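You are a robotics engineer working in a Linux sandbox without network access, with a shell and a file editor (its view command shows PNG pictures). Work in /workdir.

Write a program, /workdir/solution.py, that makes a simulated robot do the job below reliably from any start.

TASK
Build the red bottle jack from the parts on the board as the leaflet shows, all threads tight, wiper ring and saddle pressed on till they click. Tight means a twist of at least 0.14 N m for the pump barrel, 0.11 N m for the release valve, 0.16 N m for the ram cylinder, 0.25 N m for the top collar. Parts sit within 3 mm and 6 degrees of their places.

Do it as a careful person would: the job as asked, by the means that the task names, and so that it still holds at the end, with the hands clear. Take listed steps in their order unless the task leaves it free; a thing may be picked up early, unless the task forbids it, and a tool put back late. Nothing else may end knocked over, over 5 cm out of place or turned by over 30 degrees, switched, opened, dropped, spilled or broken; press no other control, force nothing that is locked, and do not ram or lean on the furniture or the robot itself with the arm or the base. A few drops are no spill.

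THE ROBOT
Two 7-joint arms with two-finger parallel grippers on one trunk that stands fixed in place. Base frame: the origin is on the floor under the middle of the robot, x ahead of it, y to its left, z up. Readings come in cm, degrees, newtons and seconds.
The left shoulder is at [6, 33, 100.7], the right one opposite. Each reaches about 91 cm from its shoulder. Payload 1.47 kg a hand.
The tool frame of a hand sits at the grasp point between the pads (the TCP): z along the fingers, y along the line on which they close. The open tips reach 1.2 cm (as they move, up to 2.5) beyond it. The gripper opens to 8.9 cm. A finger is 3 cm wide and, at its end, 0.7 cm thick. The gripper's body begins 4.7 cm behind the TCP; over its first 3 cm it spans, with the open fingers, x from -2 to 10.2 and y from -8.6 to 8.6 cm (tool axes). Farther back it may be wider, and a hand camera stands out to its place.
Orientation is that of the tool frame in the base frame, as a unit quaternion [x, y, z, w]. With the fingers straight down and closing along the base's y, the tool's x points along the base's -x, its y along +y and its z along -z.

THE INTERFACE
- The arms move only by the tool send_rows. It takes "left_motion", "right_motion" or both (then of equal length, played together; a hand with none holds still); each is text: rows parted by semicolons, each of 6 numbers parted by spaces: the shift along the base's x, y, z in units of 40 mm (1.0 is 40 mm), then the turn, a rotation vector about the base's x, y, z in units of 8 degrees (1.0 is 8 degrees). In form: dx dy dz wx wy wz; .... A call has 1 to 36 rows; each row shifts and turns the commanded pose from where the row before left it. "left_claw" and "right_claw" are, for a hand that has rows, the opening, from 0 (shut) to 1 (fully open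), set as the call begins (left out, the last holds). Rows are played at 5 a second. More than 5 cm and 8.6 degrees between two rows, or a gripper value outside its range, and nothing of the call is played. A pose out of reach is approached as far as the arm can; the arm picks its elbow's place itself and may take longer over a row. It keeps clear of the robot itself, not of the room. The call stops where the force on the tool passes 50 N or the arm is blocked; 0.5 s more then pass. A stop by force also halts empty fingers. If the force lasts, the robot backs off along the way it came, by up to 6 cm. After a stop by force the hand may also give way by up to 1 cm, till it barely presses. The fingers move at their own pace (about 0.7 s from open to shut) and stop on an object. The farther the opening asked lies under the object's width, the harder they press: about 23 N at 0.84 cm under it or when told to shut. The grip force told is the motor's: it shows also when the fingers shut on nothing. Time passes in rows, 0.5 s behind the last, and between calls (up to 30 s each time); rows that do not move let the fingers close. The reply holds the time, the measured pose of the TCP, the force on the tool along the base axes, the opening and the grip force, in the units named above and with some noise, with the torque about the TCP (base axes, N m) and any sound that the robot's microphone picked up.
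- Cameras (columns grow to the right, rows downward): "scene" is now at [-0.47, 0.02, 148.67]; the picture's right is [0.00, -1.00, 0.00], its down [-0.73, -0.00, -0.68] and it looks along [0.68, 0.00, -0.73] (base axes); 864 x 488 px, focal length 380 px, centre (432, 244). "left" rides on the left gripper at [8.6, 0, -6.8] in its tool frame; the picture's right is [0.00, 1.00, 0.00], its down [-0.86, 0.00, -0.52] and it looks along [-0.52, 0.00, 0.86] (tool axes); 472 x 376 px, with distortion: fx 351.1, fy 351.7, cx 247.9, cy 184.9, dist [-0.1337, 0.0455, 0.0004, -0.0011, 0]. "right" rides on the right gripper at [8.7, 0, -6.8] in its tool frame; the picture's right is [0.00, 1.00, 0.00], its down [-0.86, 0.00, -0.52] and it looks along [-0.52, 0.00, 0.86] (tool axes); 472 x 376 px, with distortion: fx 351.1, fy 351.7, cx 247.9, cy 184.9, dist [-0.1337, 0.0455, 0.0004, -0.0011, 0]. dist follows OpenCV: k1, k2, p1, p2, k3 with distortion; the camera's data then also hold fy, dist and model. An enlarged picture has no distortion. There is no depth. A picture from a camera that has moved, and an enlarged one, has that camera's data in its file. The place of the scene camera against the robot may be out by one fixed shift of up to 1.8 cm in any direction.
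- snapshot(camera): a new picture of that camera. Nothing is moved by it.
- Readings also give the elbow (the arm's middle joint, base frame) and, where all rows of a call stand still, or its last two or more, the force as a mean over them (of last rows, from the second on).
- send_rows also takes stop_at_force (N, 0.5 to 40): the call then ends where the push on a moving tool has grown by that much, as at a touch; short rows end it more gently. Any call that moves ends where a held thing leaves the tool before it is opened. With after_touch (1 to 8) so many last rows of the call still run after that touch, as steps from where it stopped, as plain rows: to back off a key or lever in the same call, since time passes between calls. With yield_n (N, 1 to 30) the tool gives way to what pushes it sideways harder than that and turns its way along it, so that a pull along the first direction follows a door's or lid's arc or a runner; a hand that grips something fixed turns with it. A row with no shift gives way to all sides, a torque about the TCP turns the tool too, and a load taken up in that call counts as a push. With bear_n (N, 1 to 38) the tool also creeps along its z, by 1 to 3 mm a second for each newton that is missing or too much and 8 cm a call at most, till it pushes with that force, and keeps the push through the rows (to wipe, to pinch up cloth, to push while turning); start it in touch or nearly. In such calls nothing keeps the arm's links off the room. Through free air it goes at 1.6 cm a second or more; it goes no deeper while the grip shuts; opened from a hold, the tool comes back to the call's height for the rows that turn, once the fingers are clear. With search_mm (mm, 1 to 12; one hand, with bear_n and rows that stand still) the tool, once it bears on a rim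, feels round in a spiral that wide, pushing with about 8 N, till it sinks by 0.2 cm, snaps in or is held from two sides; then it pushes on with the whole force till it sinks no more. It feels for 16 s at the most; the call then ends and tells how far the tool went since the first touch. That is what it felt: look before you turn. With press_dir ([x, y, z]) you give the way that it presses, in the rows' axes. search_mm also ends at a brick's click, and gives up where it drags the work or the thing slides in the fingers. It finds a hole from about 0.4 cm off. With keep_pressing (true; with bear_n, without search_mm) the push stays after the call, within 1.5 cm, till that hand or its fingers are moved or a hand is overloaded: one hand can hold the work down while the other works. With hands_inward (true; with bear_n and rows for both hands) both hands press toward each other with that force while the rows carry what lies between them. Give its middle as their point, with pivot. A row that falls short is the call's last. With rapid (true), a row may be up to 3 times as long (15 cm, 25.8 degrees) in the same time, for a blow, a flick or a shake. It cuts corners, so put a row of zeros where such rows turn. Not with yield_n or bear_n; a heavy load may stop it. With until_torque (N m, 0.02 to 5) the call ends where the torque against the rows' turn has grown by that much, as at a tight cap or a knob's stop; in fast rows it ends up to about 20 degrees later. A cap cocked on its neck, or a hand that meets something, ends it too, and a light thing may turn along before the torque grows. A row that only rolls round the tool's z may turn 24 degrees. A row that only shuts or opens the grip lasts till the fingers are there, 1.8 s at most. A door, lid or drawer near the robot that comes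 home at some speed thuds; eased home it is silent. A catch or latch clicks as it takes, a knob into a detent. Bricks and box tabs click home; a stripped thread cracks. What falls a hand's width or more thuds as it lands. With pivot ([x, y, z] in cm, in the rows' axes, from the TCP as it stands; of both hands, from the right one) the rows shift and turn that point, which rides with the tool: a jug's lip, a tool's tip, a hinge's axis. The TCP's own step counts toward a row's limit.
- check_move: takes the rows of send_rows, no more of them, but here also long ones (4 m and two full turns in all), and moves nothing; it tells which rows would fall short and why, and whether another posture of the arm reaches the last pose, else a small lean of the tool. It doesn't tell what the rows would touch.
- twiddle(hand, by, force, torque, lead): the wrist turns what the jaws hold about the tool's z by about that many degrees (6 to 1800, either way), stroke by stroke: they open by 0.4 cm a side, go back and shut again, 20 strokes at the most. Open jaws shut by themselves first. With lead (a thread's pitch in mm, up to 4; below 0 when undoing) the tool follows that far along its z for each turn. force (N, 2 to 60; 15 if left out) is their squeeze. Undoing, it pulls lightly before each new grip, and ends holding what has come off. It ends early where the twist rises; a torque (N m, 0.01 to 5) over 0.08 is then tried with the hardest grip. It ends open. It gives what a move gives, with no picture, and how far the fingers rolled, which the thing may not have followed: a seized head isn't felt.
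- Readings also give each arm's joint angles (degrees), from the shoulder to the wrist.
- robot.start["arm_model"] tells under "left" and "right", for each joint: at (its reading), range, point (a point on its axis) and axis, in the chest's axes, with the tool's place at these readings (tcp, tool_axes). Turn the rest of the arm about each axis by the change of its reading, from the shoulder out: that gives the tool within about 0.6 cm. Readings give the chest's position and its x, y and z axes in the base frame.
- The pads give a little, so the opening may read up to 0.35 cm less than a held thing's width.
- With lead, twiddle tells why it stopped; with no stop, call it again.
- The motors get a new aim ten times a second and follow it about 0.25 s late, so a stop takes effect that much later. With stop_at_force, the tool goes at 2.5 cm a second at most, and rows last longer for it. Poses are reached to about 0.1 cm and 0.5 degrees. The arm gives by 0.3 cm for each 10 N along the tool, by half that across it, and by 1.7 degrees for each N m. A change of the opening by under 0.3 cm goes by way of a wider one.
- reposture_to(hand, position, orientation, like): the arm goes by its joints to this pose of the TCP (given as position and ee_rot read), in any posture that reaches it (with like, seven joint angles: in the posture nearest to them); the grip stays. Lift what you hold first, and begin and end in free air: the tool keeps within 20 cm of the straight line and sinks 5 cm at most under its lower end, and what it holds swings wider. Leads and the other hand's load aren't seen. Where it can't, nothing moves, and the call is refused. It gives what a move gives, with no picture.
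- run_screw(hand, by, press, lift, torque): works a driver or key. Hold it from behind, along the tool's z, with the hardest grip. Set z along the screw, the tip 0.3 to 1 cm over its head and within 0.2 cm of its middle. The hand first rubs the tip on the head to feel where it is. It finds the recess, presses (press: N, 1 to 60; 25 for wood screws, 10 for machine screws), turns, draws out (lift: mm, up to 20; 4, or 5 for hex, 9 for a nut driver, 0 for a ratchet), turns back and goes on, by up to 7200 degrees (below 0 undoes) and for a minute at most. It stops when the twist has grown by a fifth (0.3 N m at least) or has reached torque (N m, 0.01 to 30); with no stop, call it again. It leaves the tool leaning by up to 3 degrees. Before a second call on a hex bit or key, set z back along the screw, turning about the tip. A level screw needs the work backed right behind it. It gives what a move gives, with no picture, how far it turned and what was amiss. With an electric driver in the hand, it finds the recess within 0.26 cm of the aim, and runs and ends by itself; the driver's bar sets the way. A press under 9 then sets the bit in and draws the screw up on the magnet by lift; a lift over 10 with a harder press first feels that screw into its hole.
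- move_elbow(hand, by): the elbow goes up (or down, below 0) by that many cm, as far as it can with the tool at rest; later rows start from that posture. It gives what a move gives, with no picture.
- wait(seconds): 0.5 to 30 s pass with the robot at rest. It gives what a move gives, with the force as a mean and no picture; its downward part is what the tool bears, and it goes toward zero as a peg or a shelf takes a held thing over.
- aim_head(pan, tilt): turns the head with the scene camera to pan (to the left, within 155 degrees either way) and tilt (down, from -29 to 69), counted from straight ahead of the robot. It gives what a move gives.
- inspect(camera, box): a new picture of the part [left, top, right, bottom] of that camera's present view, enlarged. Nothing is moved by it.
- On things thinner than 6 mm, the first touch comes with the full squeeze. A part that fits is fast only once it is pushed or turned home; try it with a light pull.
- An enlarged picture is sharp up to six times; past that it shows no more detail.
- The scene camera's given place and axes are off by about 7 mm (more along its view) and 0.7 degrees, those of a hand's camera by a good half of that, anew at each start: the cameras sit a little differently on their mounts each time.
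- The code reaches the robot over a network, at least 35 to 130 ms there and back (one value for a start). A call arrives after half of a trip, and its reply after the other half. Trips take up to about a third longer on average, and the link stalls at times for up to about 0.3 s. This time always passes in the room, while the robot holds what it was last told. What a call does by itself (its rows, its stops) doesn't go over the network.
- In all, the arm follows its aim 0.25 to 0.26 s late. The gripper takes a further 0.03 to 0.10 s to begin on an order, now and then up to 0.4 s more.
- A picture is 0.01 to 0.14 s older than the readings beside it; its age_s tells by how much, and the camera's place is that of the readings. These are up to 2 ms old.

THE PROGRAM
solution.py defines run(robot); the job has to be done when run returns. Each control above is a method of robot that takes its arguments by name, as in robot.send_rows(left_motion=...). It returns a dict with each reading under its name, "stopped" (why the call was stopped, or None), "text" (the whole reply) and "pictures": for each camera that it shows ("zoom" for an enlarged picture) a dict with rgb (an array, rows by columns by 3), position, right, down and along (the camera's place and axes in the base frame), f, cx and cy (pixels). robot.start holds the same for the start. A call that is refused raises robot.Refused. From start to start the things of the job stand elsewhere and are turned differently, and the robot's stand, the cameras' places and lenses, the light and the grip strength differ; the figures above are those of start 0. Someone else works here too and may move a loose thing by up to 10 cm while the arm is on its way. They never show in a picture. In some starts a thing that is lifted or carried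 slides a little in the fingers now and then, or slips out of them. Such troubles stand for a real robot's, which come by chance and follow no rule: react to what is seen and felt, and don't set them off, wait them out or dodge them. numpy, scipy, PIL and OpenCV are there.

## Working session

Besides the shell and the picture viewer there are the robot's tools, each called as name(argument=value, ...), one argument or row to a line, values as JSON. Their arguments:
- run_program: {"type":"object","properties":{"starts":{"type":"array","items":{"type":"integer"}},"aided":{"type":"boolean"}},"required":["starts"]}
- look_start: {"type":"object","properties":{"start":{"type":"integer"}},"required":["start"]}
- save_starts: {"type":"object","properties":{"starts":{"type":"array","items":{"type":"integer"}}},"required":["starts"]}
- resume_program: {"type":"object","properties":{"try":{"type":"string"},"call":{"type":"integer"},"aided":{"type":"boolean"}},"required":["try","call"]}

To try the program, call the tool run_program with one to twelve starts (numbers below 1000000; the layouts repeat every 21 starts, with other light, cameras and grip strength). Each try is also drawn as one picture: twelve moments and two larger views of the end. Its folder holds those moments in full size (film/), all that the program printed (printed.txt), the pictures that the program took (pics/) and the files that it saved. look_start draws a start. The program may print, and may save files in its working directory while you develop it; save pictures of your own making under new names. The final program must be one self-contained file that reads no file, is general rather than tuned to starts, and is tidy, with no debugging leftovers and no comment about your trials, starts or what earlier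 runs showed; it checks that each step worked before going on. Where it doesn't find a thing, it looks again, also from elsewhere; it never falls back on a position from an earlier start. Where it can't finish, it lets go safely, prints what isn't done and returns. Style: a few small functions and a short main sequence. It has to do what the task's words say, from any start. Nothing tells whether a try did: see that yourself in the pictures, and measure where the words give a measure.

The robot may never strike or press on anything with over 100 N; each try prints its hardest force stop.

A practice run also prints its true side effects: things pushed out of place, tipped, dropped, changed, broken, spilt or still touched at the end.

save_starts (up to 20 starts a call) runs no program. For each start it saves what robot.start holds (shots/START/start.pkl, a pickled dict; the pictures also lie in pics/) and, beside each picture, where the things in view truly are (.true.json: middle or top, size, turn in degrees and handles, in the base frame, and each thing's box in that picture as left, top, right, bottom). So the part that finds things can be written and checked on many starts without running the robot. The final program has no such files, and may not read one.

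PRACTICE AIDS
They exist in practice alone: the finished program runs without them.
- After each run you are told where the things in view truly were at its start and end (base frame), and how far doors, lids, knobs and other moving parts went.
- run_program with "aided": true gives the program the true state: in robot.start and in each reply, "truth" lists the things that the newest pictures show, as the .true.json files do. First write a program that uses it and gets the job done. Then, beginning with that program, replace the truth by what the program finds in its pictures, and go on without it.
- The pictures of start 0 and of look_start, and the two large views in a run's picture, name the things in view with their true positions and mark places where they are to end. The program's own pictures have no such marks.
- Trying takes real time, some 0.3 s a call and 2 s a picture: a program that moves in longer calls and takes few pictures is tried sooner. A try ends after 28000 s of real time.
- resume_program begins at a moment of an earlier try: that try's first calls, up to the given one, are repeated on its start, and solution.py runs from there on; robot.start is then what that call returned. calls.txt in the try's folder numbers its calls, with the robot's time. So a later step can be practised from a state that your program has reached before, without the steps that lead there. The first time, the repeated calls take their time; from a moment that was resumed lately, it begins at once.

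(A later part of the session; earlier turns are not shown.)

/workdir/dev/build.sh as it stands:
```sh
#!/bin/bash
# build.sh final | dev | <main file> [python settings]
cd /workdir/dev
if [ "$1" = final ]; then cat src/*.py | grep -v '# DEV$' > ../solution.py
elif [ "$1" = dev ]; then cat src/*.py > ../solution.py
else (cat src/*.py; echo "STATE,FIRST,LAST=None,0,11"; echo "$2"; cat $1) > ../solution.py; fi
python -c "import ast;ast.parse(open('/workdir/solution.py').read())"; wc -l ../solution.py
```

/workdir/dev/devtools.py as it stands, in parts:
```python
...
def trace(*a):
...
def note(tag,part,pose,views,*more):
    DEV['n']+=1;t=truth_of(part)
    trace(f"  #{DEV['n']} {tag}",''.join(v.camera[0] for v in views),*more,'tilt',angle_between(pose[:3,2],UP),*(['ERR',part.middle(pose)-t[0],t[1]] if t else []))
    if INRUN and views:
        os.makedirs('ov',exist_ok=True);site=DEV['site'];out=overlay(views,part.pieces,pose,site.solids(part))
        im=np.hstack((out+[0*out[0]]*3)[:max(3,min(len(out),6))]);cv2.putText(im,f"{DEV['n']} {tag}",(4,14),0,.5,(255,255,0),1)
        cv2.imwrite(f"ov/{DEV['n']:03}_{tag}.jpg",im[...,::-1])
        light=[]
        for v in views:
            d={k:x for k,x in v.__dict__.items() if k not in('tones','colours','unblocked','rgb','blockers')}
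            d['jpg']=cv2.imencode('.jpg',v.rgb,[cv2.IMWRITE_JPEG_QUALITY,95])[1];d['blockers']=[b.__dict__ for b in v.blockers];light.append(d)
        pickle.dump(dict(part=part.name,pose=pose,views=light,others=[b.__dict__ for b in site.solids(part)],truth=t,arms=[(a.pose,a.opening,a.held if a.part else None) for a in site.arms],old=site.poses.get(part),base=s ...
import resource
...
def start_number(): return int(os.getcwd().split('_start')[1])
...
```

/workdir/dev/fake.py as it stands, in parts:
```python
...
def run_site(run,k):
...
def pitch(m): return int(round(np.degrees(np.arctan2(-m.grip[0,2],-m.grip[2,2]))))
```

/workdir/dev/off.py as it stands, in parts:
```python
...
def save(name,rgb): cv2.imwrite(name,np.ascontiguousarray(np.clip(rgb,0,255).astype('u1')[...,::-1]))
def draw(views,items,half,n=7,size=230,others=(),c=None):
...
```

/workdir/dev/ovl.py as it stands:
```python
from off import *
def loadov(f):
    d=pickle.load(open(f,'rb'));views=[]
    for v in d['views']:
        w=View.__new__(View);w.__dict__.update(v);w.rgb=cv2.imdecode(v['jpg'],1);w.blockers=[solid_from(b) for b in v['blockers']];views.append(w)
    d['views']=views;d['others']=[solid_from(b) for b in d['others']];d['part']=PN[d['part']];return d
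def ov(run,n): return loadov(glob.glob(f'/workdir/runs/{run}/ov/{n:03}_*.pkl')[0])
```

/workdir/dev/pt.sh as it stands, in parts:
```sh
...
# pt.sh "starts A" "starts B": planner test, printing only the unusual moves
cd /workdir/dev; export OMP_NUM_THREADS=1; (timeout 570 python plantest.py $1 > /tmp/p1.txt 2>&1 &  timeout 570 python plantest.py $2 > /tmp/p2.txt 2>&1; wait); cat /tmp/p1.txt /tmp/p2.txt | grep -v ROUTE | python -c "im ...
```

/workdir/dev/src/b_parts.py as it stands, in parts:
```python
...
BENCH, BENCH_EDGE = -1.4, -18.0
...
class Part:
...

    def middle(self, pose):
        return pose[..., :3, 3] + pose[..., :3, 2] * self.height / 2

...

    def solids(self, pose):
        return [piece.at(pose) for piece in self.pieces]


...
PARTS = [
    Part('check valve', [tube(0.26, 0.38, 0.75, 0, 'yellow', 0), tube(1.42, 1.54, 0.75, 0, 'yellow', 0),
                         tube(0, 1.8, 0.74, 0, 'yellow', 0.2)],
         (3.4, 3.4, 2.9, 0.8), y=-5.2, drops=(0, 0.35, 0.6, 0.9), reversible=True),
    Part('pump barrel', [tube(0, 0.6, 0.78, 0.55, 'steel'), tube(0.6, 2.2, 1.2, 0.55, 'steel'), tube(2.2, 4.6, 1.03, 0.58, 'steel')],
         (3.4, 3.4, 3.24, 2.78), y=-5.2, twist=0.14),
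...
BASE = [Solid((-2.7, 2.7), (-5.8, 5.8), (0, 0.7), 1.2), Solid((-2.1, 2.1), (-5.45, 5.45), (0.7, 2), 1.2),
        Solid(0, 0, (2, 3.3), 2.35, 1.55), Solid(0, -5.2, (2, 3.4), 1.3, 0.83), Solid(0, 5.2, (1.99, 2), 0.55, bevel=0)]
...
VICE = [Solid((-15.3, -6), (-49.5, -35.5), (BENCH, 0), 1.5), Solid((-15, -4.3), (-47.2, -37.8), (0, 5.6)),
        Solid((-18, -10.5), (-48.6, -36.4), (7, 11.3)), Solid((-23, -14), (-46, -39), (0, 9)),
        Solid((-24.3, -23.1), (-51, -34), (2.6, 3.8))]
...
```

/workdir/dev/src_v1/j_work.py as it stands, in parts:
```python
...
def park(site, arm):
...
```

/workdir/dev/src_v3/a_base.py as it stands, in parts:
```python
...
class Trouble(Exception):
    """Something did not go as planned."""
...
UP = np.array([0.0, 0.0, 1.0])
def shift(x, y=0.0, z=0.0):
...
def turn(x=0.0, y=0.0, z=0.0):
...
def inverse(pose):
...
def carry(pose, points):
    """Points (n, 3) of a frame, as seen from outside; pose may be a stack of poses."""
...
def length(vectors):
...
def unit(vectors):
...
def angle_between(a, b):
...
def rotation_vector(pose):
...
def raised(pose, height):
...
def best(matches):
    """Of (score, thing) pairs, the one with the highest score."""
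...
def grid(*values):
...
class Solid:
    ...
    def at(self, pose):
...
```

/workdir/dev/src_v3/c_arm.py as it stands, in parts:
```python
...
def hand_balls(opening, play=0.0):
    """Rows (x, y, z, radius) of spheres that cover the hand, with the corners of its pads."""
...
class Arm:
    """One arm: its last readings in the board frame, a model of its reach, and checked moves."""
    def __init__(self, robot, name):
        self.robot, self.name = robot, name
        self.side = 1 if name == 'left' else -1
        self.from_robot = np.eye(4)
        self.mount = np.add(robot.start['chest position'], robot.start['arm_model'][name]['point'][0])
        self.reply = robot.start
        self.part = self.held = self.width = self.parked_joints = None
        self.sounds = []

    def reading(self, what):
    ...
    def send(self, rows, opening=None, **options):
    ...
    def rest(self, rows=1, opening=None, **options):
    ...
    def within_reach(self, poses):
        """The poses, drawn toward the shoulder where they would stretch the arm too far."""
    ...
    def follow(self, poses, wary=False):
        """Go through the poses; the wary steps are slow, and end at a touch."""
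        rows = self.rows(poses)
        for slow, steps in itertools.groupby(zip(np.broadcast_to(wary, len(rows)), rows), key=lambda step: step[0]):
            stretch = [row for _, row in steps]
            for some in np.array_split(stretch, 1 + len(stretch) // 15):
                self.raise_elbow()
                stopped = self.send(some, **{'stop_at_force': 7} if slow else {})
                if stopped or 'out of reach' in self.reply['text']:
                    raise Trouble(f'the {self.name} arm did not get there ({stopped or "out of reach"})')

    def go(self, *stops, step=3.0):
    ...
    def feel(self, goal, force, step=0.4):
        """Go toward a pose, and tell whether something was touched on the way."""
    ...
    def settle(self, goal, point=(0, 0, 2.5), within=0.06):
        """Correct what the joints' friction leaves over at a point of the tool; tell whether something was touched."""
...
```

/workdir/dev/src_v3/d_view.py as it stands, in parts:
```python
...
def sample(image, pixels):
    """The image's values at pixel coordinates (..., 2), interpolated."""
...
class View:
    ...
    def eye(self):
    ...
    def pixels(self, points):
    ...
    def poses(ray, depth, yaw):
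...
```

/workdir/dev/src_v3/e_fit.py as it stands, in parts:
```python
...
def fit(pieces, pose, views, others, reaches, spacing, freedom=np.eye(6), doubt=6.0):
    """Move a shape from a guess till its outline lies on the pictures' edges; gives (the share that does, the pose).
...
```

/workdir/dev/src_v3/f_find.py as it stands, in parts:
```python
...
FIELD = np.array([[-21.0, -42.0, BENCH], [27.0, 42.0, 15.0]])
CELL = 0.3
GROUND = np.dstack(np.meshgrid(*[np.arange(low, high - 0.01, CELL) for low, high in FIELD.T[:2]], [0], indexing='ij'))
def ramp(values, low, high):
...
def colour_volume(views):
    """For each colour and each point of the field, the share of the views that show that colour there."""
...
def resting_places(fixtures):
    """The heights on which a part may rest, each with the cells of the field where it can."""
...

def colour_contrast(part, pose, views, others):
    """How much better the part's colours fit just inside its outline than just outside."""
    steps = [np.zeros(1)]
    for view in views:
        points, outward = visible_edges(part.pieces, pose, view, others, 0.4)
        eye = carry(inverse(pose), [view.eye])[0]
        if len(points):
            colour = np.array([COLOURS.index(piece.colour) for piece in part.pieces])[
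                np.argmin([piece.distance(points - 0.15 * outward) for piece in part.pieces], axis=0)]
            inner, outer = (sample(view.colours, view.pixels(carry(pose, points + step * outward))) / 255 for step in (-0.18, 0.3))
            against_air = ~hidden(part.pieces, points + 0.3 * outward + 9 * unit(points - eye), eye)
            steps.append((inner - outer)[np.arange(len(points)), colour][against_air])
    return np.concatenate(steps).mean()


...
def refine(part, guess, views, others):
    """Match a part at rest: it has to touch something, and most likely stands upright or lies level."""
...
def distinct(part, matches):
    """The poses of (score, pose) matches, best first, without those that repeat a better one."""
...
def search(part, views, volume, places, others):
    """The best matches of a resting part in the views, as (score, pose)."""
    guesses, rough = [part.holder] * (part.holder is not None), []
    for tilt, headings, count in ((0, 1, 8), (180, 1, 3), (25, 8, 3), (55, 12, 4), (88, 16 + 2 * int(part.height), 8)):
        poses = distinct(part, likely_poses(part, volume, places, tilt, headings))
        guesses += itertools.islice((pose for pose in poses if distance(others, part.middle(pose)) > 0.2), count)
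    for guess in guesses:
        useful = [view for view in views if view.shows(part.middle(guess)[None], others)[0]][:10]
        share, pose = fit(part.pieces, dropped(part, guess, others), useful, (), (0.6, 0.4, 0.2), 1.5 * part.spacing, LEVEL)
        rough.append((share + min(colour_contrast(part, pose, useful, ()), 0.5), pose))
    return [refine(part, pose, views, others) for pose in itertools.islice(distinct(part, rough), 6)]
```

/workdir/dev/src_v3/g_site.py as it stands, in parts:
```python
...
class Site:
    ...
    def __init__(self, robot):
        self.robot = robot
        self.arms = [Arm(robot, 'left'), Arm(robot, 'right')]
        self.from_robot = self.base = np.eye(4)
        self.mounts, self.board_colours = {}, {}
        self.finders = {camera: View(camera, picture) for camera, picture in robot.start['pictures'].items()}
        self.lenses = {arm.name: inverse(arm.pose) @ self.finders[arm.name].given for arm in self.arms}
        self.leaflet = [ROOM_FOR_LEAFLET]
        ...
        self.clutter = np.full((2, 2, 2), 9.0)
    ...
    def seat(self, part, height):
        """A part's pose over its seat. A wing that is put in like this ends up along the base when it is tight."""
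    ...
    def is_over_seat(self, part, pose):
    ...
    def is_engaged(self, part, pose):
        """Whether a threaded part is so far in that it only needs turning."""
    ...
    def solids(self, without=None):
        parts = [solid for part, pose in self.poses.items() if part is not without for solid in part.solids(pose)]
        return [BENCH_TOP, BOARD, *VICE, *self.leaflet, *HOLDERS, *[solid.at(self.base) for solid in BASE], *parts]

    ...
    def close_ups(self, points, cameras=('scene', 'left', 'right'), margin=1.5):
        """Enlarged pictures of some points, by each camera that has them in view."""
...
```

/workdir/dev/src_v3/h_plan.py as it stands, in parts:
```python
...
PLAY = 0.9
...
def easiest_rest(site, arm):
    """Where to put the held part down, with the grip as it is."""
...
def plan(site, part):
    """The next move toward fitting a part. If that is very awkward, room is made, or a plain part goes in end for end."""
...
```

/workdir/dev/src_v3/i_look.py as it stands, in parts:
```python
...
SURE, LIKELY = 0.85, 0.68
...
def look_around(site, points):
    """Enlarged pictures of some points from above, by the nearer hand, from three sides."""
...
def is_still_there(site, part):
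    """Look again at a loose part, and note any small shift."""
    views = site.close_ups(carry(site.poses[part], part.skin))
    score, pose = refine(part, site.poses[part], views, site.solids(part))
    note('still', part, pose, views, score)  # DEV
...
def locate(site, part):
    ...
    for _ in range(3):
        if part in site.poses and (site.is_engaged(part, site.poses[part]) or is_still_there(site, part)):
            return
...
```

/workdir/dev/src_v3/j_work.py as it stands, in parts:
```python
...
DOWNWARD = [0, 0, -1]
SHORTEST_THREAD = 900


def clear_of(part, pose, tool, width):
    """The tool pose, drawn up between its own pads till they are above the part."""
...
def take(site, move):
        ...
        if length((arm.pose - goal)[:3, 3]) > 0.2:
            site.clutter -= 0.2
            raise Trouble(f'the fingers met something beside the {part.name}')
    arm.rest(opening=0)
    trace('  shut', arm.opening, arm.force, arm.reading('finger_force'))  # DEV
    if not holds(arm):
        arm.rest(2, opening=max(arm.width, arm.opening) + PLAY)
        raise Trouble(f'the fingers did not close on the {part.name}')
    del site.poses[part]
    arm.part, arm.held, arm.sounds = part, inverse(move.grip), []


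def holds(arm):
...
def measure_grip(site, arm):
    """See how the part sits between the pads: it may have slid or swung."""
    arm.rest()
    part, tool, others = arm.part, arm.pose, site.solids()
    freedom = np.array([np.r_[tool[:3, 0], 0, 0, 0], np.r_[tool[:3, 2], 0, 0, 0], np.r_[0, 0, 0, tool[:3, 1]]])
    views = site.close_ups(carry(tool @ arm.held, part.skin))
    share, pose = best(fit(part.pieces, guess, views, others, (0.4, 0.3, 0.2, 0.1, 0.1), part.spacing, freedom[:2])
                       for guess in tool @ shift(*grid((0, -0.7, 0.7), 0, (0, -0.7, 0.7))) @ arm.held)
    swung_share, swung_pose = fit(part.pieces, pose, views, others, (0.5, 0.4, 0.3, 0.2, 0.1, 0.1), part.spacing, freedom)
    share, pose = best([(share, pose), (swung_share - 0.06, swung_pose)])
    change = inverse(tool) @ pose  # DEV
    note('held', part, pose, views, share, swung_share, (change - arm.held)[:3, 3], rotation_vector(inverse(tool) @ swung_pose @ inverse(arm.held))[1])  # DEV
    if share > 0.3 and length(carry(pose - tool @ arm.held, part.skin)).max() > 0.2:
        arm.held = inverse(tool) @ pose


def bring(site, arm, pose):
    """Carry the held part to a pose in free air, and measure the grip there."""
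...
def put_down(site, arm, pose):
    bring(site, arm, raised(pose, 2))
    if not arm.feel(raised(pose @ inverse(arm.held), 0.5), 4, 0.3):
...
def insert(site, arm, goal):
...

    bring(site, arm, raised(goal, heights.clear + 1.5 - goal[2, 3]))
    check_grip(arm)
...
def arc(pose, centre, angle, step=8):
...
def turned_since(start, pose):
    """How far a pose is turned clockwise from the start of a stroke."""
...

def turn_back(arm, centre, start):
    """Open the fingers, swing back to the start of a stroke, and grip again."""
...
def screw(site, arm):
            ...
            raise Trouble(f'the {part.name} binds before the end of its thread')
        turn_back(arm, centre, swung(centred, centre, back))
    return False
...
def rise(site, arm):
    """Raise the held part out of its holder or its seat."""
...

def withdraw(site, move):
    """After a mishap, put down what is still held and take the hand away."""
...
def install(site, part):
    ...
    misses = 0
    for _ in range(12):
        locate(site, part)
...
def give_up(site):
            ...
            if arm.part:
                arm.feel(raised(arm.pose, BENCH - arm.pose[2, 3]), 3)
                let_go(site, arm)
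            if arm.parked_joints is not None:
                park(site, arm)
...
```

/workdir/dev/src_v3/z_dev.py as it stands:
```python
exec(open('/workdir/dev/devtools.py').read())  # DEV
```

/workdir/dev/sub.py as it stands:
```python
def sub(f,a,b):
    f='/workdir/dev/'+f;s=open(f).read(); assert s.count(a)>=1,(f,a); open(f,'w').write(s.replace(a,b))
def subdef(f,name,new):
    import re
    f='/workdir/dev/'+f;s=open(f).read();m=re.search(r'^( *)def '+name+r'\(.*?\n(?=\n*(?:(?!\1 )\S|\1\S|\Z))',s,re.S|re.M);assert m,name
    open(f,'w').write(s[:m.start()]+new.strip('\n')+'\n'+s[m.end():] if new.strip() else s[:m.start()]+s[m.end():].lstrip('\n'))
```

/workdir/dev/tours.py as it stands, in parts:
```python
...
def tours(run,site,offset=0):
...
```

```bash
cd /workdir/runs; grep -B4 "TROUBLE" 020_start37/trace.txt 020_start24/trace.txt | cut -c23-190 | grep -v "still\|examine\|around"; grep -B3 REFUSED 020_start37/log.txt | cut -c1-260
```

```text
pump barrel right pitch -120.0 w 2.06 4.58 False t 331.4 call 250
 #20 take slr 0.96 [ 0.03 -0.02 0. ] tilt 93.31 ERR [ 0.05 -0.07 0.02] 93
 touched [0.07 0.16 0.68] [-0.2 -1.1 0.4]
TROUBLE the fingers met something beside the pump barrel call 260
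pump barrel right pitch -105.0 w 2.06 10.67 False t 377.6 call 269
 #22 take slr 0.96 [ 0.02 -0.03 0. ] tilt 93.31 ERR [ 0.04 -0.07 0.02] 93
 touched [0.06 0.09 1.45] [-1.1 -0.8 0.5]
TROUBLE the fingers met something beside the pump barrel call 281
pump barrel right pitch -105.0 w 2.06 14.78 False t 447.8 call 290
 #24 take slr 1.0 [ 0.01 -0.02 0. ] tilt 93.31 ERR [ 0.03 -0.07 0.02] 93
 touched [ 0.09 -0.18 0.73] [ 0.1 -0.3 0.3]
TROUBLE the fingers met something beside the pump barrel call 300
pump barrel right pitch -120.0 w 2.06 17.12 False t 516.3 call 309
 #26 take slr 0.95 [ 0.03 -0.03 -0. ] tilt 93.31 ERR [ 0.05 -0.07 0.02] 93
 touched [-0.01 -0.04 0.6 ] [ 0.4 -0.1 -0.5]
TROUBLE the fingers met something beside the pump barrel call 319

STATE 4 call 735 t 1186.1 cpu 223s rss 443MB
ram cylinder right pitch -20.0 w 3.0 3.28 True t 1186.1 call 738
 ROUTE 33.86 52
TROUBLE the right arm finds no way to its goal call 739

tank seal right pitch -50.0 w 5.6 4.67 True t 1394.3 call 870
 #50 take slr 1.13 [ 0.07 -0.03 0. ] tilt 0.0 ERR [ 0.09 -0.03 -0.01] 0
 shut 5.6 [-0.1 -0.2 2.5] 27.5
TROUBLE row 5 steps farther than a row can; nothing moved call 887

ram cylinder left pitch -120.0 w 3.0 3.34 False t 739.4 call 543
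 #30 take slr 0.88 [-0.01 -0.01 0. ] tilt 90.0 ERR [-0.03 -0.04 0.06] 90
 touched [0.1 0.03 0.52] [ 0.4 -1. 0.3]
TROUBLE the fingers met something beside the ram cylinder call 553
884 t1422.7 check_move {'right_motion': '18r'}  ['every row is in reach']
885 t1424.3 move_elbow {'hand': 'right', 'by': 25} [[58.41, 9.68, 93.52], [-0.3, 0.8, -0.3], [0.01, 0.02, -0.02], 5.6, [31.8, 34.6, 26.0, 89.5, -73.6, 64.2, 108.9]] ['right hand out of reach, approached as far as the arm can: row 1']
886 t1432.1 send_rows {'right_motion': '7r', 'stop_at_force': 7} [[59.97, -0.53, 107.07], [-0.5, -0.7, -0.1], [-0.01, 0.01, -0.03], 5.6, [21.9, 19.6, 25.8, 85.7, -48.2, 70.6, 100.8]] []
887 send_rows {'right_motion': '9r'} REFUSED row 5 steps farther than a row can; nothing moved
```

```bash
cd /workdir/dev; cat > t.py <<'E'
from ovl import *
from fake import *
rows=[]
for run,k,n in (('020_start37',1,20),('020_start37',1,22),('020_start37',1,28),('020_start24',4,30)):
    d=ov(run,n);part=d['part'];site=run_site(run,k);c=part.middle(d['pose'])
    a=draw(d['views'],[(part.pieces,d['pose'])],7,n=3,size=330)
    tool,w,_=min(d['arms'],key=lambda a:length(a[0][:3,3]-c))
    H=BENCH+CELL*(site.clutter<0).sum(-1);i,j=((c-FIELD[0])/CELL)[:2].astype(int);H=np.pad(H,30,constant_values=BENCH)[i+8:i+52,j+8:j+52][::-1,::-1]
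    m=cv2.applyColorMap(cv2.resize(((H-BENCH)*50).clip(0,255).astype('u1'),(330,330),interpolation=0),cv2.COLORMAP_JET)[...,::-1].copy()
    px=lambda P:((c[:2]-P[:,:2])[:,::-1]/CELL*7.5+165).astype(int)
    for u in px(carry(d['pose'],part.skin)): cv2.circle(m,tuple(u),1,(255,255,255),-1)
    B=hand_balls(w);
    for u in px(carry(tool,B[B[:,2]>-1,:3])): cv2.circle(m,tuple(u),2,(255,0,255),-1)
    rows.append(np.hstack([a,m]));print(c,tool[:3,2],tool[:3,1])
save('/tmp/m.png',np.vstack(rows))
E
python t.py;  grep -A8 "call 319" ../runs/020_start37/trace.txt | cut -c1-150
```

```text
[  9.15 -25.26  -0.24] [ 0.45 -0.07 -0.89] [ 0.01 -1.    0.08]
[  9.14 -25.26  -0.24] [ 0.2  -0.08 -0.98] [ 0.01 -1.    0.08]
[  9.16 -25.26  -0.24] [ 0.45  0.16 -0.88] [-0.   -0.98 -0.18]
[ 8.01 34.18  0.09] [ 0.14  0.48 -0.87] [ 0.94 -0.34 -0.04]
TROUBLE the fingers met something beside the pump barrel call 319
 #27 still slr 1.03 tilt 93.21 ERR [ 0.03 -0.05 0.03] 93
pump barrel right pitch -120.0 w 2.06 21.31 False t 584.2 call 328
 #28 take slr 0.99 [ 0.03 -0.04 0. ] tilt 93.31 ERR [ 0.05 -0.08 0.02] 93
 shut 2.06 [0.2 0.3 0.6] 27.8
 #29 held slr 0.65 0.65 [-0.07 0. 0.05] 1.23 tilt 90.21 ERR [ 0.01 -0.05 0.02] 90
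 put [0.09 0.03 0.16] [ 0.4 -0.7 0.7] TRUE [ -8.79 -10.88 -0.95] 90 -44.0
 #30 still slr 1.19 tilt 90.0 ERR [-0.03 -0.02 0.04] 93
 #31 examine slr 1.19 tilt 90.0 ERR [-0.03 -0.02 0.04] 93
```

View /tmp/m.png

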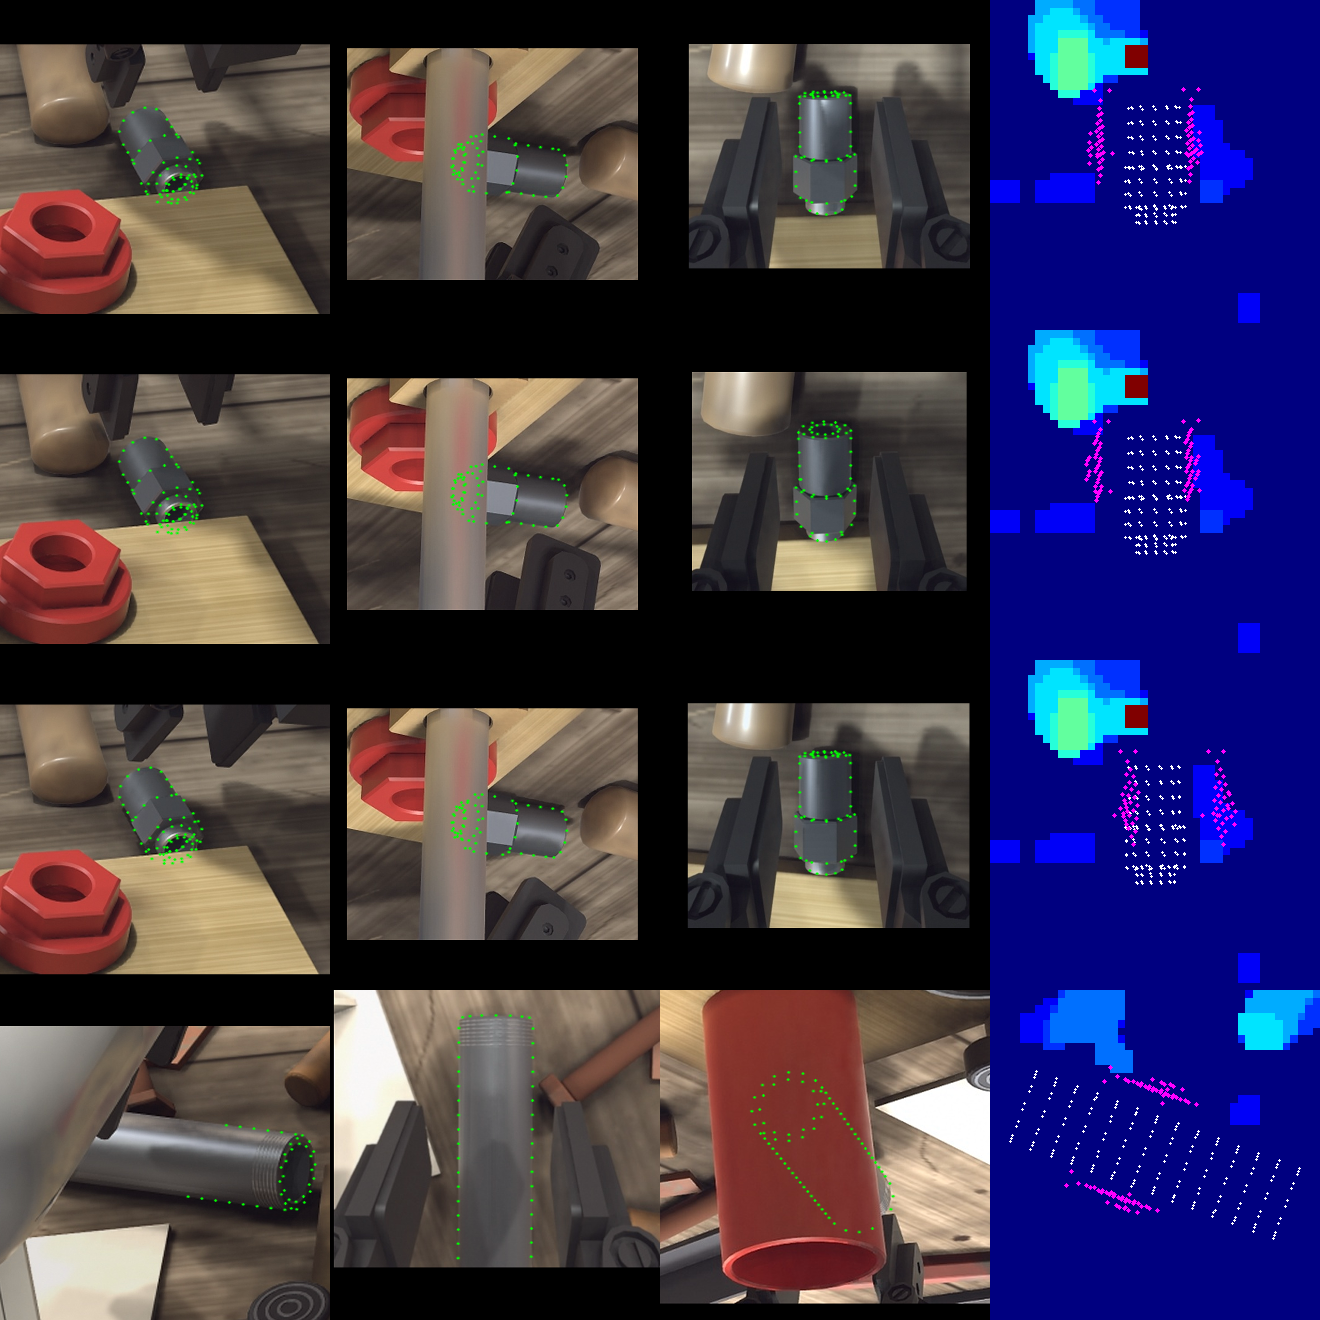

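```bash
cd /workdir/dev; python - <<'E'
from sub import *
sub('src/b_parts.py',"""    def solids(self, pose):""","""    def look_alikes(self, pose):
        \"\"\"The pose, and others that are easily mistaken for it: end for end, or with the wing turned.\"\"\"
        mirrored = shift(0, 0, np.linspace(self.height, 2 * self.handle.pose[2, 3], 0 if self.reversible else 4))
        return [*pose @ turn(z=np.arange(0, 1 if self.round else 180, 30)), *pose @ mirrored @ turn(x=180)]

    def solids(self, pose):""")
sub('src/c_arm.py',"""        for slow, steps in itertools.groupby(zip(np.broadcast_to(wary, len(rows)), rows), key=lambda step: step[0]):
            stretch = [row for _, row in steps]
""","""        for slow, steps in itertools.groupby(zip(np.broadcast_to(wary, len(rows)), rows), key=lambda step: step[0]):
            stretch = [piece for _, row in steps for piece in ([row] if length(row[:3]) < 1.2 else [row / 2] * 2)]
""")
subdef('src/i_look.py','examine','''
def recognise(site, part, guesses, views):
    """The best (score, pose) that the guesses lead to, or a look-alike of it."""
    others = site.solids(part)
    found = best(refine(part, guess, views, others) for guess in guesses)
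    return best([found, *[refine(part, guess, views, others) for guess in part.look_alikes(found[1])]])


def examine(site, part, guesses):
    """Look closely at a place where the part may be, from more sides if in doubt; gives the best (score, pose)."""
    points = carry(guesses[0], part.skin)
    views = site.close_ups(points)
    score, pose = recognise(site, part, guesses, views)
    note('examine', part, pose, views, score)  # DEV
    if score < SURE or abs(pose[2, 2]) < 0.999:
        views += look_around(site, points)
        score, pose = recognise(site, part, [*guesses, *pose @ shift(0, 0, (-0.3, 0, 0.3))], views)
        note('around', part, pose, views, score)  # DEV
    return score, pose
''')
sub('src/i_look.py',"score, pose = refine(part, site.poses[part], views, site.solids(part))","score, pose = recognise(site, part, [site.poses[part]], views)")
sub('src/j_work.py',"""            site.clutter -= 0.2
            raise Trouble(f'the fingers met something beside the {part.name}')
    arm.rest(opening=0)
    trace('  shut', arm.opening, arm.force, arm.reading('finger_force'))  # DEV
    if not holds(arm):
        arm.rest(2, opening=max(arm.width, arm.opening) + PLAY)
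        raise Trouble(f'the fingers did not close on the {part.name}')
    del site.poses[part]
    arm.part, arm.held, arm.sounds = part, inverse(move.grip), []
""","""            site.clutter = ndimage.minimum_filter(site.clutter, (3, 3, 1)) - 0.1
            raise Trouble(f'the fingers met something beside the {part.name}')
    arm.held, arm.sounds = inverse(move.grip), []
    close_fingers(site, arm, part)
    trace('  shut', arm.opening, arm.force, arm.reading('finger_force'))  # DEV
""")
subdef('src/j_work.py','let_go','''
def close_fingers(site, arm, part):
    arm.rest(opening=0)
    if not holds(arm):
        arm.rest(2, opening=max(arm.width, arm.opening) + PLAY)
        raise Trouble(f'the fingers did not close on the {part.name}')
    arm.part = part
    del site.poses[part]


def open_fingers(site, arm):
    site.poses[arm.part], arm.part = arm.pose @ arm.held, None
    arm.rest(opening=max(arm.width, arm.opening) + PLAY)


def let_go(site, arm):
    clear = clear_of(arm.part, arm.pose @ arm.held, arm.pose, arm.width)
    open_fingers(site, arm)
    arm.go(clear, step=1.5)
''')
sub('src/j_work.py',"""    share, pose = best(fit(part.pieces, guess, views, others, (0.4, 0.3, 0.2, 0.1, 0.1), part.spacing, freedom[:2])
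                       for guess in tool @ shift(*grid((0, -0.7, 0.7), 0, (0, -0.7, 0.7))) @ arm.held)
    swung_share, swung_pose = fit(part.pieces, pose, views, others, (0.5, 0.4, 0.3, 0.2, 0.1, 0.1), part.spacing, freedom)
    share, pose = best([(share, pose), (swung_share - 0.06, swung_pose)])
    change = inverse(tool) @ pose  # DEV
    note('held', part, pose, views, share, swung_share, (change - arm.held)[:3, 3], rotation_vector(inverse(tool) @ swung_pose @ inverse(arm.held))[1])  # DEV
    if share > 0.3 and length(carry(pose - tool @ arm.held, part.skin)).max() > 0.2:
        arm.held = inverse(tool) @ pose
""","""    options = [(0.28, before)]
    for aside, down, count in itertools.product((-0.7, 0, 0.7), np.arange(-0.8, 2.5, 0.4), (2, 3)):
        guess = shift(*aside * unit(np.cross(UP, tool[:3, 1])) - down * UP) @ before
        share, pose = fit(part.pieces, guess, views, others, (0.4, 0.3, 0.2, 0.1, 0.1), part.spacing, freedom[:count])
        has_moved = length(carry(pose - before, part.skin)).max() > 0.2
        options.append((share - 0.02 * has_moved - 0.06 * (count - 2), pose if has_moved else before))
    share, pose = best(options)  # DEV
    note('held', part, pose, views, share, (pose - before)[:3, 3], rotation_vector(inverse(tool) @ pose @ inverse(arm.held))[1])  # DEV
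    arm.held = inverse(tool) @ best(options)[1]
""")
sub('src/j_work.py',"part, tool, others = arm.part, arm.pose, site.solids()","part, tool, before, others = arm.part, arm.pose, arm.pose @ arm.held, site.solids()")
sub('src/j_work.py',"views = site.close_ups(carry(tool @ arm.held, part.skin))","views = site.close_ups(carry(raised(before, -0.7), part.skin), margin=2)")
sub('src/j_work.py',"heights.clear + 1.5 - goal","heights.clear + HOVER - goal")
sub('src/j_work.py',"bring(site, arm, raised(pose, 2))","bring(site, arm, raised(pose, HOVER))")
sub('src/j_work.py',"SHORTEST_THREAD = 900\n","SHORTEST_THREAD = 900\nHOVER = 2.2\n")
subdef('src/j_work.py','turn_back','''
def turn_back(site, arm, centre, start):
    """Open the fingers, swing back to the start of a stroke, over the top of a wing, and grip again."""
    part, start = arm.part, raised(start, arm.pose[2, 3] - start[2, 3])
    (open_fingers if part.round else let_go)(site, arm)
    way = arc(raised(arm.pose, 0.3), centre, turned_since(start, arm.pose))
    above = raised(start, way[0, 2, 3] - start[2, 3])
    if arm.send(arm.rows(np.vstack([[arm.pose], way]))) or arm.settle(above, within=0.1) or arm.settle(start):
        raise Trouble(f'the hand met something beside the {part.name}')
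    close_fingers(site, arm, part)
''')
sub('src/j_work.py',"turn_back(arm, centre, swung","turn_back(site, arm, centre, swung")
subdef('src/j_work.py','withdraw','''
def lower_and_let_go(site, arm):
    """Set the held part down on whatever is under it."""
    arm.feel(arm.within_reach(raised(arm.pose, BENCH - arm.pose[2, 3])), 3)
    let_go(site, arm)


def set_aside(site, arm):
    """Put the held part down on a free spot, unless its thread has caught it."""
    measure_grip(site, arm)
    if not site.is_engaged(arm.part, arm.pose @ arm.held):
        rise(site, arm)
        put_down(site, arm, easiest_rest(site, arm))
    let_go(site, arm)


def withdraw(site, move):
    """After a mishap, put down what is still held and take the hand away."""
    part, arm = move.part, move.arm
    arm.rest(2)
    if arm.part and arm.opening > EMPTY:
        with contextlib.suppress(Trouble, site.robot.Refused):
            set_aside(site, arm)
        arm.rest(2)
    if arm.part and arm.opening > EMPTY:
        lower_and_let_go(site, arm)
    elif arm.part:
        print(f'The {part.name} slipped out of the fingers.')
        arm.part, pose = None, arm.pose @ arm.held
        site.poses[part] = site.seat(part, part.heights.entry) if site.is_over_seat(part, pose) else move.start
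    arm.feel(arm.within_reach(raised(arm.pose, 4)), 7, 0.5)
    park(site, arm)
''')
sub('src/j_work.py',"HOVER = 2.2\n","HOVER, EMPTY = 2.2, 0.25\n")
sub('src/j_work.py',"""                arm.feel(raised(arm.pose, BENCH - arm.pose[2, 3]), 3)
                let_go(site, arm)
""","""                lower_and_let_go(site, arm)
""")
sub('src/j_work.py',"for _ in range(12):","for _ in range(16):")
sub('src/i_look.py',"""if part in site.poses and (site.is_engaged(part, site.poses[part]) or is_still_there(site, part)):""","""if part in site.poses and ((part.round and site.is_engaged(part, site.poses[part])) or is_still_there(site, part)):""")
E
for f in ../runs/0*/log.txt; do grep -B4 "held thing left" $f | grep send_rows | sed -E "s/send_rows//; s/, \[[^]]*\], \[[^]]*\], ([0-9.]+), \[[^]]*\]\]/ \1/" | cut -c1-140 | sed "s|^|${f:8:12} |"; done
```

```text
016_start13/ 400 t536.7  {'left_motion': '8r', 'stop_at_force': 5} [[61.98, -1.3, 93.71] 2.39 []
016_start13/ 401 t537.6  {'left_motion': '1r', 'stop_at_force': 6} [[61.99, -1.29, 93.8] 2.39 []
016_start13/ 402 t538.6  {'left_motion': '1r', 'left_claw': 0.0} [[62.09, -1.36, 94.58] 0.0 []
016_start13/ 403 t539.6  {'left_motion': '2r'} [[62.09, -1.35, 94.56] 0.0 []
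016_start13/ 404 t540.9  {'left_motion': '9r', 'stop_at_force': 12} [[62.06, -1.22, 94.65] 0.0 ['stopped in row 4 (left hand): the held thing left the to
019_start23/ 1051 t1522.6  {'left_motion': '1r', 'stop_at_force': 6} [[72.05, 8.11, 89.43] 3.88 []
019_start23/ 1052 t1523.7  {'left_motion': '1r', 'left_claw': 0.0} [[72.09, 8.19, 89.46] 2.99 []
019_start23/ 1053 t1525.5  {'left_motion': '6r', 'stop_at_force': 10} [[72.05, 8.23, 91.63] 0.0 []
019_start23/ 1055 t1526.9  {'left_motion': '12r'} [[72.07, 8.22, 91.68] 0.0 ['stopped in row 1 (left hand): the held thing left the tool; the commanded p
019_start24/ 1558 t2387.9  {'right_motion': '1r', 'stop_at_force': 6} [[67.02, -10.75, 101.53] 4.18 []
019_start24/ 1559 t2388.7  {'right_motion': '1r', 'stop_at_force': 6} [[67.12, -10.8, 101.45] 4.18 []
019_start24/ 1560 t2390.1  {'right_motion': '19r', 'stop_at_force': 5} [[67.15, -10.84, 101.16] 4.18 ["stopped in row 4 (right hand): the force on the to
019_start24/ 1561 t2391.1  {'right_motion': '2r'} [[67.15, -10.84, 101.2] 4.12 []
019_start24/ 1562 t2392.2  {'right_motion': '9r', 'stop_at_force': 10} [[66.82, -10.95, 101.81] 5.31 ['stopped in row 3 (right hand): the held thing left
019_start26/ 335 t466.8  {'right_motion': '1r', 'stop_at_force': 6} [[66.2, -8.45, 91.8] 2.56 []
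019_start26/ 336 t467.8  {'right_motion': '1r', 'right_claw': 0.0} [[66.22, -8.46, 91.81] 1.69 []
019_start26/ 337 t469.6  {'right_motion': '6r', 'stop_at_force': 10} [[66.28, -8.46, 94.43] 0.02 []
019_start26/ 339 t470.8  {'right_motion': '9r'} [[66.25, -8.5, 94.37] 0.02 ['stopped in row 1 (right hand): the held thing left the tool; the commanded p
019_start34/ 214 t297.9  {'left_motion': '1r', 'stop_at_force': 6} [[69.45, -0.2, 89.23] 2.34 []
019_start34/ 215 t298.9  {'left_motion': '1r', 'left_claw': 0.0} [[69.45, -0.21, 89.25] 1.5 []
019_start34/ 216 t300.8  {'left_motion': '6r', 'stop_at_force': 10} [[69.57, -0.16, 91.93] 1.5 []
019_start34/ 218 t304.3  {'left_motion': '11r'} [[68.19, -0.47, 104.82] 0.0 ['heard: thud', 'stopped in row 10 (left hand): the held thing left the tool;
020_start31/ 236 t330.4  {'right_motion': '1r', 'right_claw': 0.0} [[49.98, -4.67, 92.41] 2.01 []
020_start31/ 237 t332.2  {'right_motion': '6r', 'stop_at_force': 10} [[49.82, -4.49, 95.06] 2.01 []
020_start31/ 239 t333.6  {'right_motion': '2r'} [[49.94, -4.61, 99.32] 1.41 []
020_start31/ 240 t334.7  {'right_motion': '12r', 'stop_at_force': 7} [[50.4, -4.44, 99.32] 0.0 ['stopped in row 1 (right hand): the held thing left the t
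020_start31/ 1115 t1643.7  {'left_motion': '1r', 'stop_at_force': 6} [[62.52, 24.11, 101.18] 3.13 []
020_start31/ 1116 t1644.7  {'left_motion': '1r', 'left_claw': 0.0} [[62.52, 24.12, 101.18] 2.19 []
020_start31/ 1117 t1646.5  {'left_motion': '6r', 'stop_at_force': 10} [[62.52, 24.11, 103.73] 2.19 []
020_start31/ 1119 t1651.1  {'left_motion': '13r', 'stop_at_force': 7} [[58.53, 22.03, 110.14] 0.0 ['stopped in row 4 (left hand): the held thing left the
```

```bash
cd /workdir/dev; python - <<'E'
from sub import *
sub('src/f_find.py','''def colour_contrast(''','''def standing_poses(part, views, places):
    """Where the views show two upright edges as far apart as the part is wide, as (score, pose).

    This finds a polished shaft, which mirrors the colours round it."""
    feet = np.vstack([GROUND[area] + floor * UP for floor, area in places])
    axes = (feet[:, None] + np.linspace(*part.ends, 8)[1:-1]).astype('f4')
    total, count = 0, 12
    for view in views:
        middle = view.pixels(axes)
        across = view.pixels(axes + unit(np.cross(UP, feet - view.eye))[:, None]) - middle
        offsets = np.add.outer((-part.width / 2, part.width / 2), (-0.25, 0.25)).ravel()
        left, _, right = length(np.diff([sample(view.tones, middle + offset * across) for offset in offsets], axis=0))
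        shown = sample(np.pad(view.unblocked, 1), middle + 1)
        total, count = total + (ramp(np.minimum(left, right), 8, 30) * shown).sum(1), count + shown.sum(1)
    chosen = np.argsort(-total / count)[:200]
    return zip((total / count)[chosen], shift(*feet[chosen].T))


def colour_contrast(''')
E
cat > t.py <<'E'
from tours import *
import time
site=run_site('020_start31',7);T=tours('020_start31',site);ram=PN['ram'];places=resting_places(VICE+site.leaflet)
for V in T:
    t=time.time();S=list(standing_poses(ram,V,places));print(time.time()-t)
    D={id(p):s for s,p in S}
    print([(round(float(D[id(p)]),2),p[:3,3].round(1).tolist()) for p in itertools.islice(distinct(ram,S),6)])
E
OMP_NUM_THREADS=1 python t.py; tail -22 ../runs/019_start23/trace.txt | cut -c1-100 | head -12
```

```text
1.2048232555389404
[(0.6, [1.2, -12.9, 1.2]), (0.54, [0.9, -12.9, 0.0]), (0.38, [-12.3, -9.3, 0.0]), (0.38, [-9.3, 4.5, 0.0]), (0.37, [5.4, 10.5, 0.0]), (0.33, [-14.4, 17.7, -1.4])]
1.1526782512664795
[(0.6, [1.2, -12.9, 1.2]), (0.57, [1.2, -12.9, 0.0]), (0.39, [-9.3, 3.9, 0.0]), (0.38, [-0.3, -5.1, 2.0]), (0.36, [-5.4, -0.3, 1.2]), (0.36, [-10.2, 39.6, -1.4])]
1.2860784530639648
[(0.61, [-2.1, 18.9, 0.0]), (0.39, [-9.6, 4.8, 0.0]), (0.38, [0.0, -5.1, 2.0]), (0.38, [-4.5, 18.0, 0.0]), (0.36, [-9.0, 3.9, 0.0]), (0.34, [-10.2, 39.6, -1.4])]
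1.2289257049560547
[(0.62, [-2.1, 18.9, 0.0]), (0.41, [0.0, -5.1, 2.0]), (0.4, [-9.3, 4.2, 0.0]), (0.39, [-4.8, 18.0, 0.0]), (0.36, [-9.6, 5.4, 0.0]), (0.36, [-10.2, 39.6, -1.4])]
1.2404227256774902
[(0.61, [-2.1, 18.6, 0.0]), (0.4, [0.0, -5.1, 2.0]), (0.39, [-9.6, 4.8, 0.0]), (0.37, [-4.8, 18.0, 0.0]), (0.35, [-8.7, 3.9, 0.0]), (0.34, [-6.9, 3.6, 0.0])]
 #71 around slrrr 0.09 tilt 90.0
 #72 examine sl 0.25 tilt 0.0 ERR [-18.73 -38.92 -17.13] 0
 #73 around slrrr 0.41 tilt 0.0
 #74 still sl 0.38 tilt 0.0 ERR [-18.64 -38.21 -17.35] 0
 #75 examine sl 0.36 tilt 0.0 ERR [-18.62 -38.36 -17.37] 0
 #76 around slrrr 0.4 tilt 0.0
 #77 examine sl 0.35 tilt 0.0 ERR [-18.68 -38.78 -17.23] 0
 #78 around slrrr 0.4 tilt 0.0
 #79 examine slr -0.31 tilt 90.0 ERR [ 12.63 29.01 -16.85] 0
 #80 around slrlll 0.2 tilt 81.52 ERR [ 12.84 28.23 -16.5 ] 0
 #81 examine slr -0.0 tilt 15.5 ERR [ 16.54 2.73 -17.07] 0
 #82 around slrlll 0.08 tilt 0.0
```

```bash
cd /workdir/dev; python - <<'E'
from sub import *
import re
sub('src/f_find.py',"""    guesses, rough = [part.holder] * (part.holder is not None), []
""","""    guesses, rough = [part.holder] * (part.holder is not None) + [part.seat(height) for height in set(part.heights)], []
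    if part.height > 3 * part.width:
        guesses += itertools.islice(distinct(part, standing_poses(part, views, places)), 3)
""")
sub('src/f_find.py',"part.height > 3 * part.width","part.height > 10")
subdef('src/g_site.py','seat','')
sub('src/b_parts.py',"""    def middle(self, pose):""","""    def seat(self, height):
        \"\"\"The part's pose over its seat. A wing that is put in like this ends up along the base when it is tight.\"\"\"
        return shift(0, self.y, height) @ turn(z=86)

    def is_over_seat(self, pose):
        return length(pose[:2, 3] - (0, self.y)) < 0.35 and angle_between(pose[:3, 2], UP) < 6

    def is_engaged(self, pose):
        \"\"\"Whether a threaded part is so far in that it only needs turning.\"\"\"
        return bool(self.twist) and self.is_over_seat(pose) and pose[2, 3] < self.heights.free + 0.35

    def middle(self, pose):""")
subdef('src/g_site.py','is_over_seat','');subdef('src/g_site.py','is_engaged','')
sub('src/g_site.py',"self.from_robot = self.base = np.eye(4)","self.from_robot = np.eye(4)")
sub('src/g_site.py',"*[solid.at(self.base) for solid in BASE]","*BASE")
import glob
for f in glob.glob('src/*.py')+['plantest.py','st.py']:
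    s=open(f).read();s=re.sub(r'site\.(seat|is_over_seat|is_engaged)\(([\w.]+), ?',r'\2.\1(',s);open(f,'w').write(s)
sub('devtools.py',",base=site.base","");sub('devtools.py',"'base',","")
E
sed -n 15,32p src/g_site.py; cat > chaos.py <<'E'
DROPS={}
_follow=Arm.follow
def follow(self,poses,wary=False):
    k=PARTS.index(self.part) if self.part else None;todo=DROP.get(start_number(),[])
    if k in todo and np.ndim(wary):
        todo.remove(k);n=min(len(poses)-1,int(np.random.default_rng(start_number()*20+k).integers(1,8)))
        _follow(self,poses[:n+1],wary[:n]);trace('  CHAOS drop',self.part.name,self.foot)
        self.rest(opening=self.width+1.5);self.rest(5);self.rest(opening=0)
        raise Trouble('chaos')
    return _follow(self,poses,wary)
Arm.follow=follow
E
cat det.py | head -30; python -m pyflakes --version
```

```text
        self.clutter = np.full((2, 2, 2), 9.0)

    def reframe(self, origin, views=()):
        """Count all poses from a new origin."""
        change = inverse(origin)
        for member in (self, *self.arms):
            member.from_robot = change @ member.from_robot
        for view in views:
            view.pose, view.blockers = change @ view.pose, [solid.at(change) for solid in view.blockers]

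    def solids(self, without=None):
        parts = [solid for part, pose in self.poses.items() if part is not without for solid in part.solids(pose)]
        return [BENCH_TOP, BOARD, *VICE, *self.leaflet, *HOLDERS, *BASE, *parts]

    def clearance(self, centres, radii, arm, without, far):
        """The free room round spheres that ride with an arm: up to the known things, and up to the loose clutter."""
        solids = self.solids(without) + [BACK_OF_BENCH] + [solid.grown(3) for solid in self.other(arm).solids()]
        room = np.empty(centres.shape[:-1])
from rank import *
ORDER=['oil tank','top collar','ram','wiper ring','release valve','tank seal','ram cylinder','check valve','saddle','pump plunger','pump barrel']
for s in map(int,sys.argv[1:]):
    views,truth,_=load(s);views=views[1:];G,R,B=pickle.load(open(f'data/g{s}.pkl','rb'));t0=time.time()
    q,L=best((fit(LEAFLET,shift(x,y),views,[],(2,2,1,.5,.3,.2),1,LEVEL) for x in(-4,-1) for y in range(50,61,3)))
    line=f'{s:2} L{q*100:.0f} {length((L[:3,3]-truth["jack leaflet"][0])[:2]) if "jack leaflet" in truth else -1:.1f}'
    V=colour_volume(views);fx=VICE+[q.at(L) for q in LEAFLET];pl=resting_places(fx);others=fx+BASE+HOLDERS+[BOARD,BENCH_TOP]
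    for n in ORDER:
        p=PN[n];F=sorted(search(p,views,V,pl,others),key=lambda m:-m[0]);c,t,_=truth[n];ok=[length(p.middle(f[1])-c)<.4 and (abs(angle_between(f[1][:3,2],UP)-t)<15 or n in SYM and abs(angle_between(f[1][:3,2],-UP)-t)<15) and (t in(0,180) or same(p,f[1],G[n],1,35)) for f in F]
        g=lambda L:'%3.0f'%(L[0][0]*100) if L else ' - '
        line+=f'|{"" if ok[0] else "!!"}{n[-4:]} '+g([f for f,o in zip(F,ok) if o])+' '+g([f for f,o in zip(F,ok) if not o])
        others=others+p.solids(G[n])
    print(line,round(time.time()-t0),flush=True)
python3.13: No module named pyflakes
```

```bash
cd /workdir/dev; cat > t.py <<'E'
from tours import *
site=run_site('019_start23',10);T=tours('019_start23',site);p=PN['saddle'];places=resting_places(VICE+site.leaflet);V=T[-1]
print([(round(float(s),2),p.middle(q).round(1).tolist()) for s,q in search(p,V,colour_volume(V),places,site.solids(p))])
site=run_site('020_start37',1);p=PN['pump barrel']
for i in range(4):
    m=plan(site,p);g=m.start@m.grip;print(round(m.cost,1),pitch(m),m.width,g[:3,3],g[:3,2]);site.shunned.append(g);site.clutter = ndimage.minimum_filter(site.clutter, (3, 3, 1)) - 0.1
E
OMP_NUM_THREADS=1 python t.py; ./build.sh chaos.py "DROP={22:[0,4,7],27:[1,5,8],28:[3,6,9],29:[2,7,10],33:[4,8,9],38:[5,7,10],41:[1,2,3,6]}"
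```

```text
[(0.97, [0.1, -0.0, 16.1]), (0.96, [0.1, -0.0, 16.3]), (-0.05, [-17.5, -38.9, -0.1]), (-0.2, [-17.9, -39.1, -0.1]), (-0.29, [-18.1, -39.5, -0.8]), (0.28, [12.8, 27.8, -0.1])]
4.6 -120 2.06 [  9.77 -25.04   2.21] [ 0.45 -0.07 -0.89]
11.8 -105 2.06 [ 10.41 -25.67   2.05] [ 0.2   0.18 -0.96]
14.1 -120 2.06 [  9.77 -25.69   2.17] [ 0.45  0.16 -0.88]
21.6 -105 2.06 [ 11.25 -25.04   1.98] [ 0.2  -0.08 -0.98]
1738 ../solution.py
```

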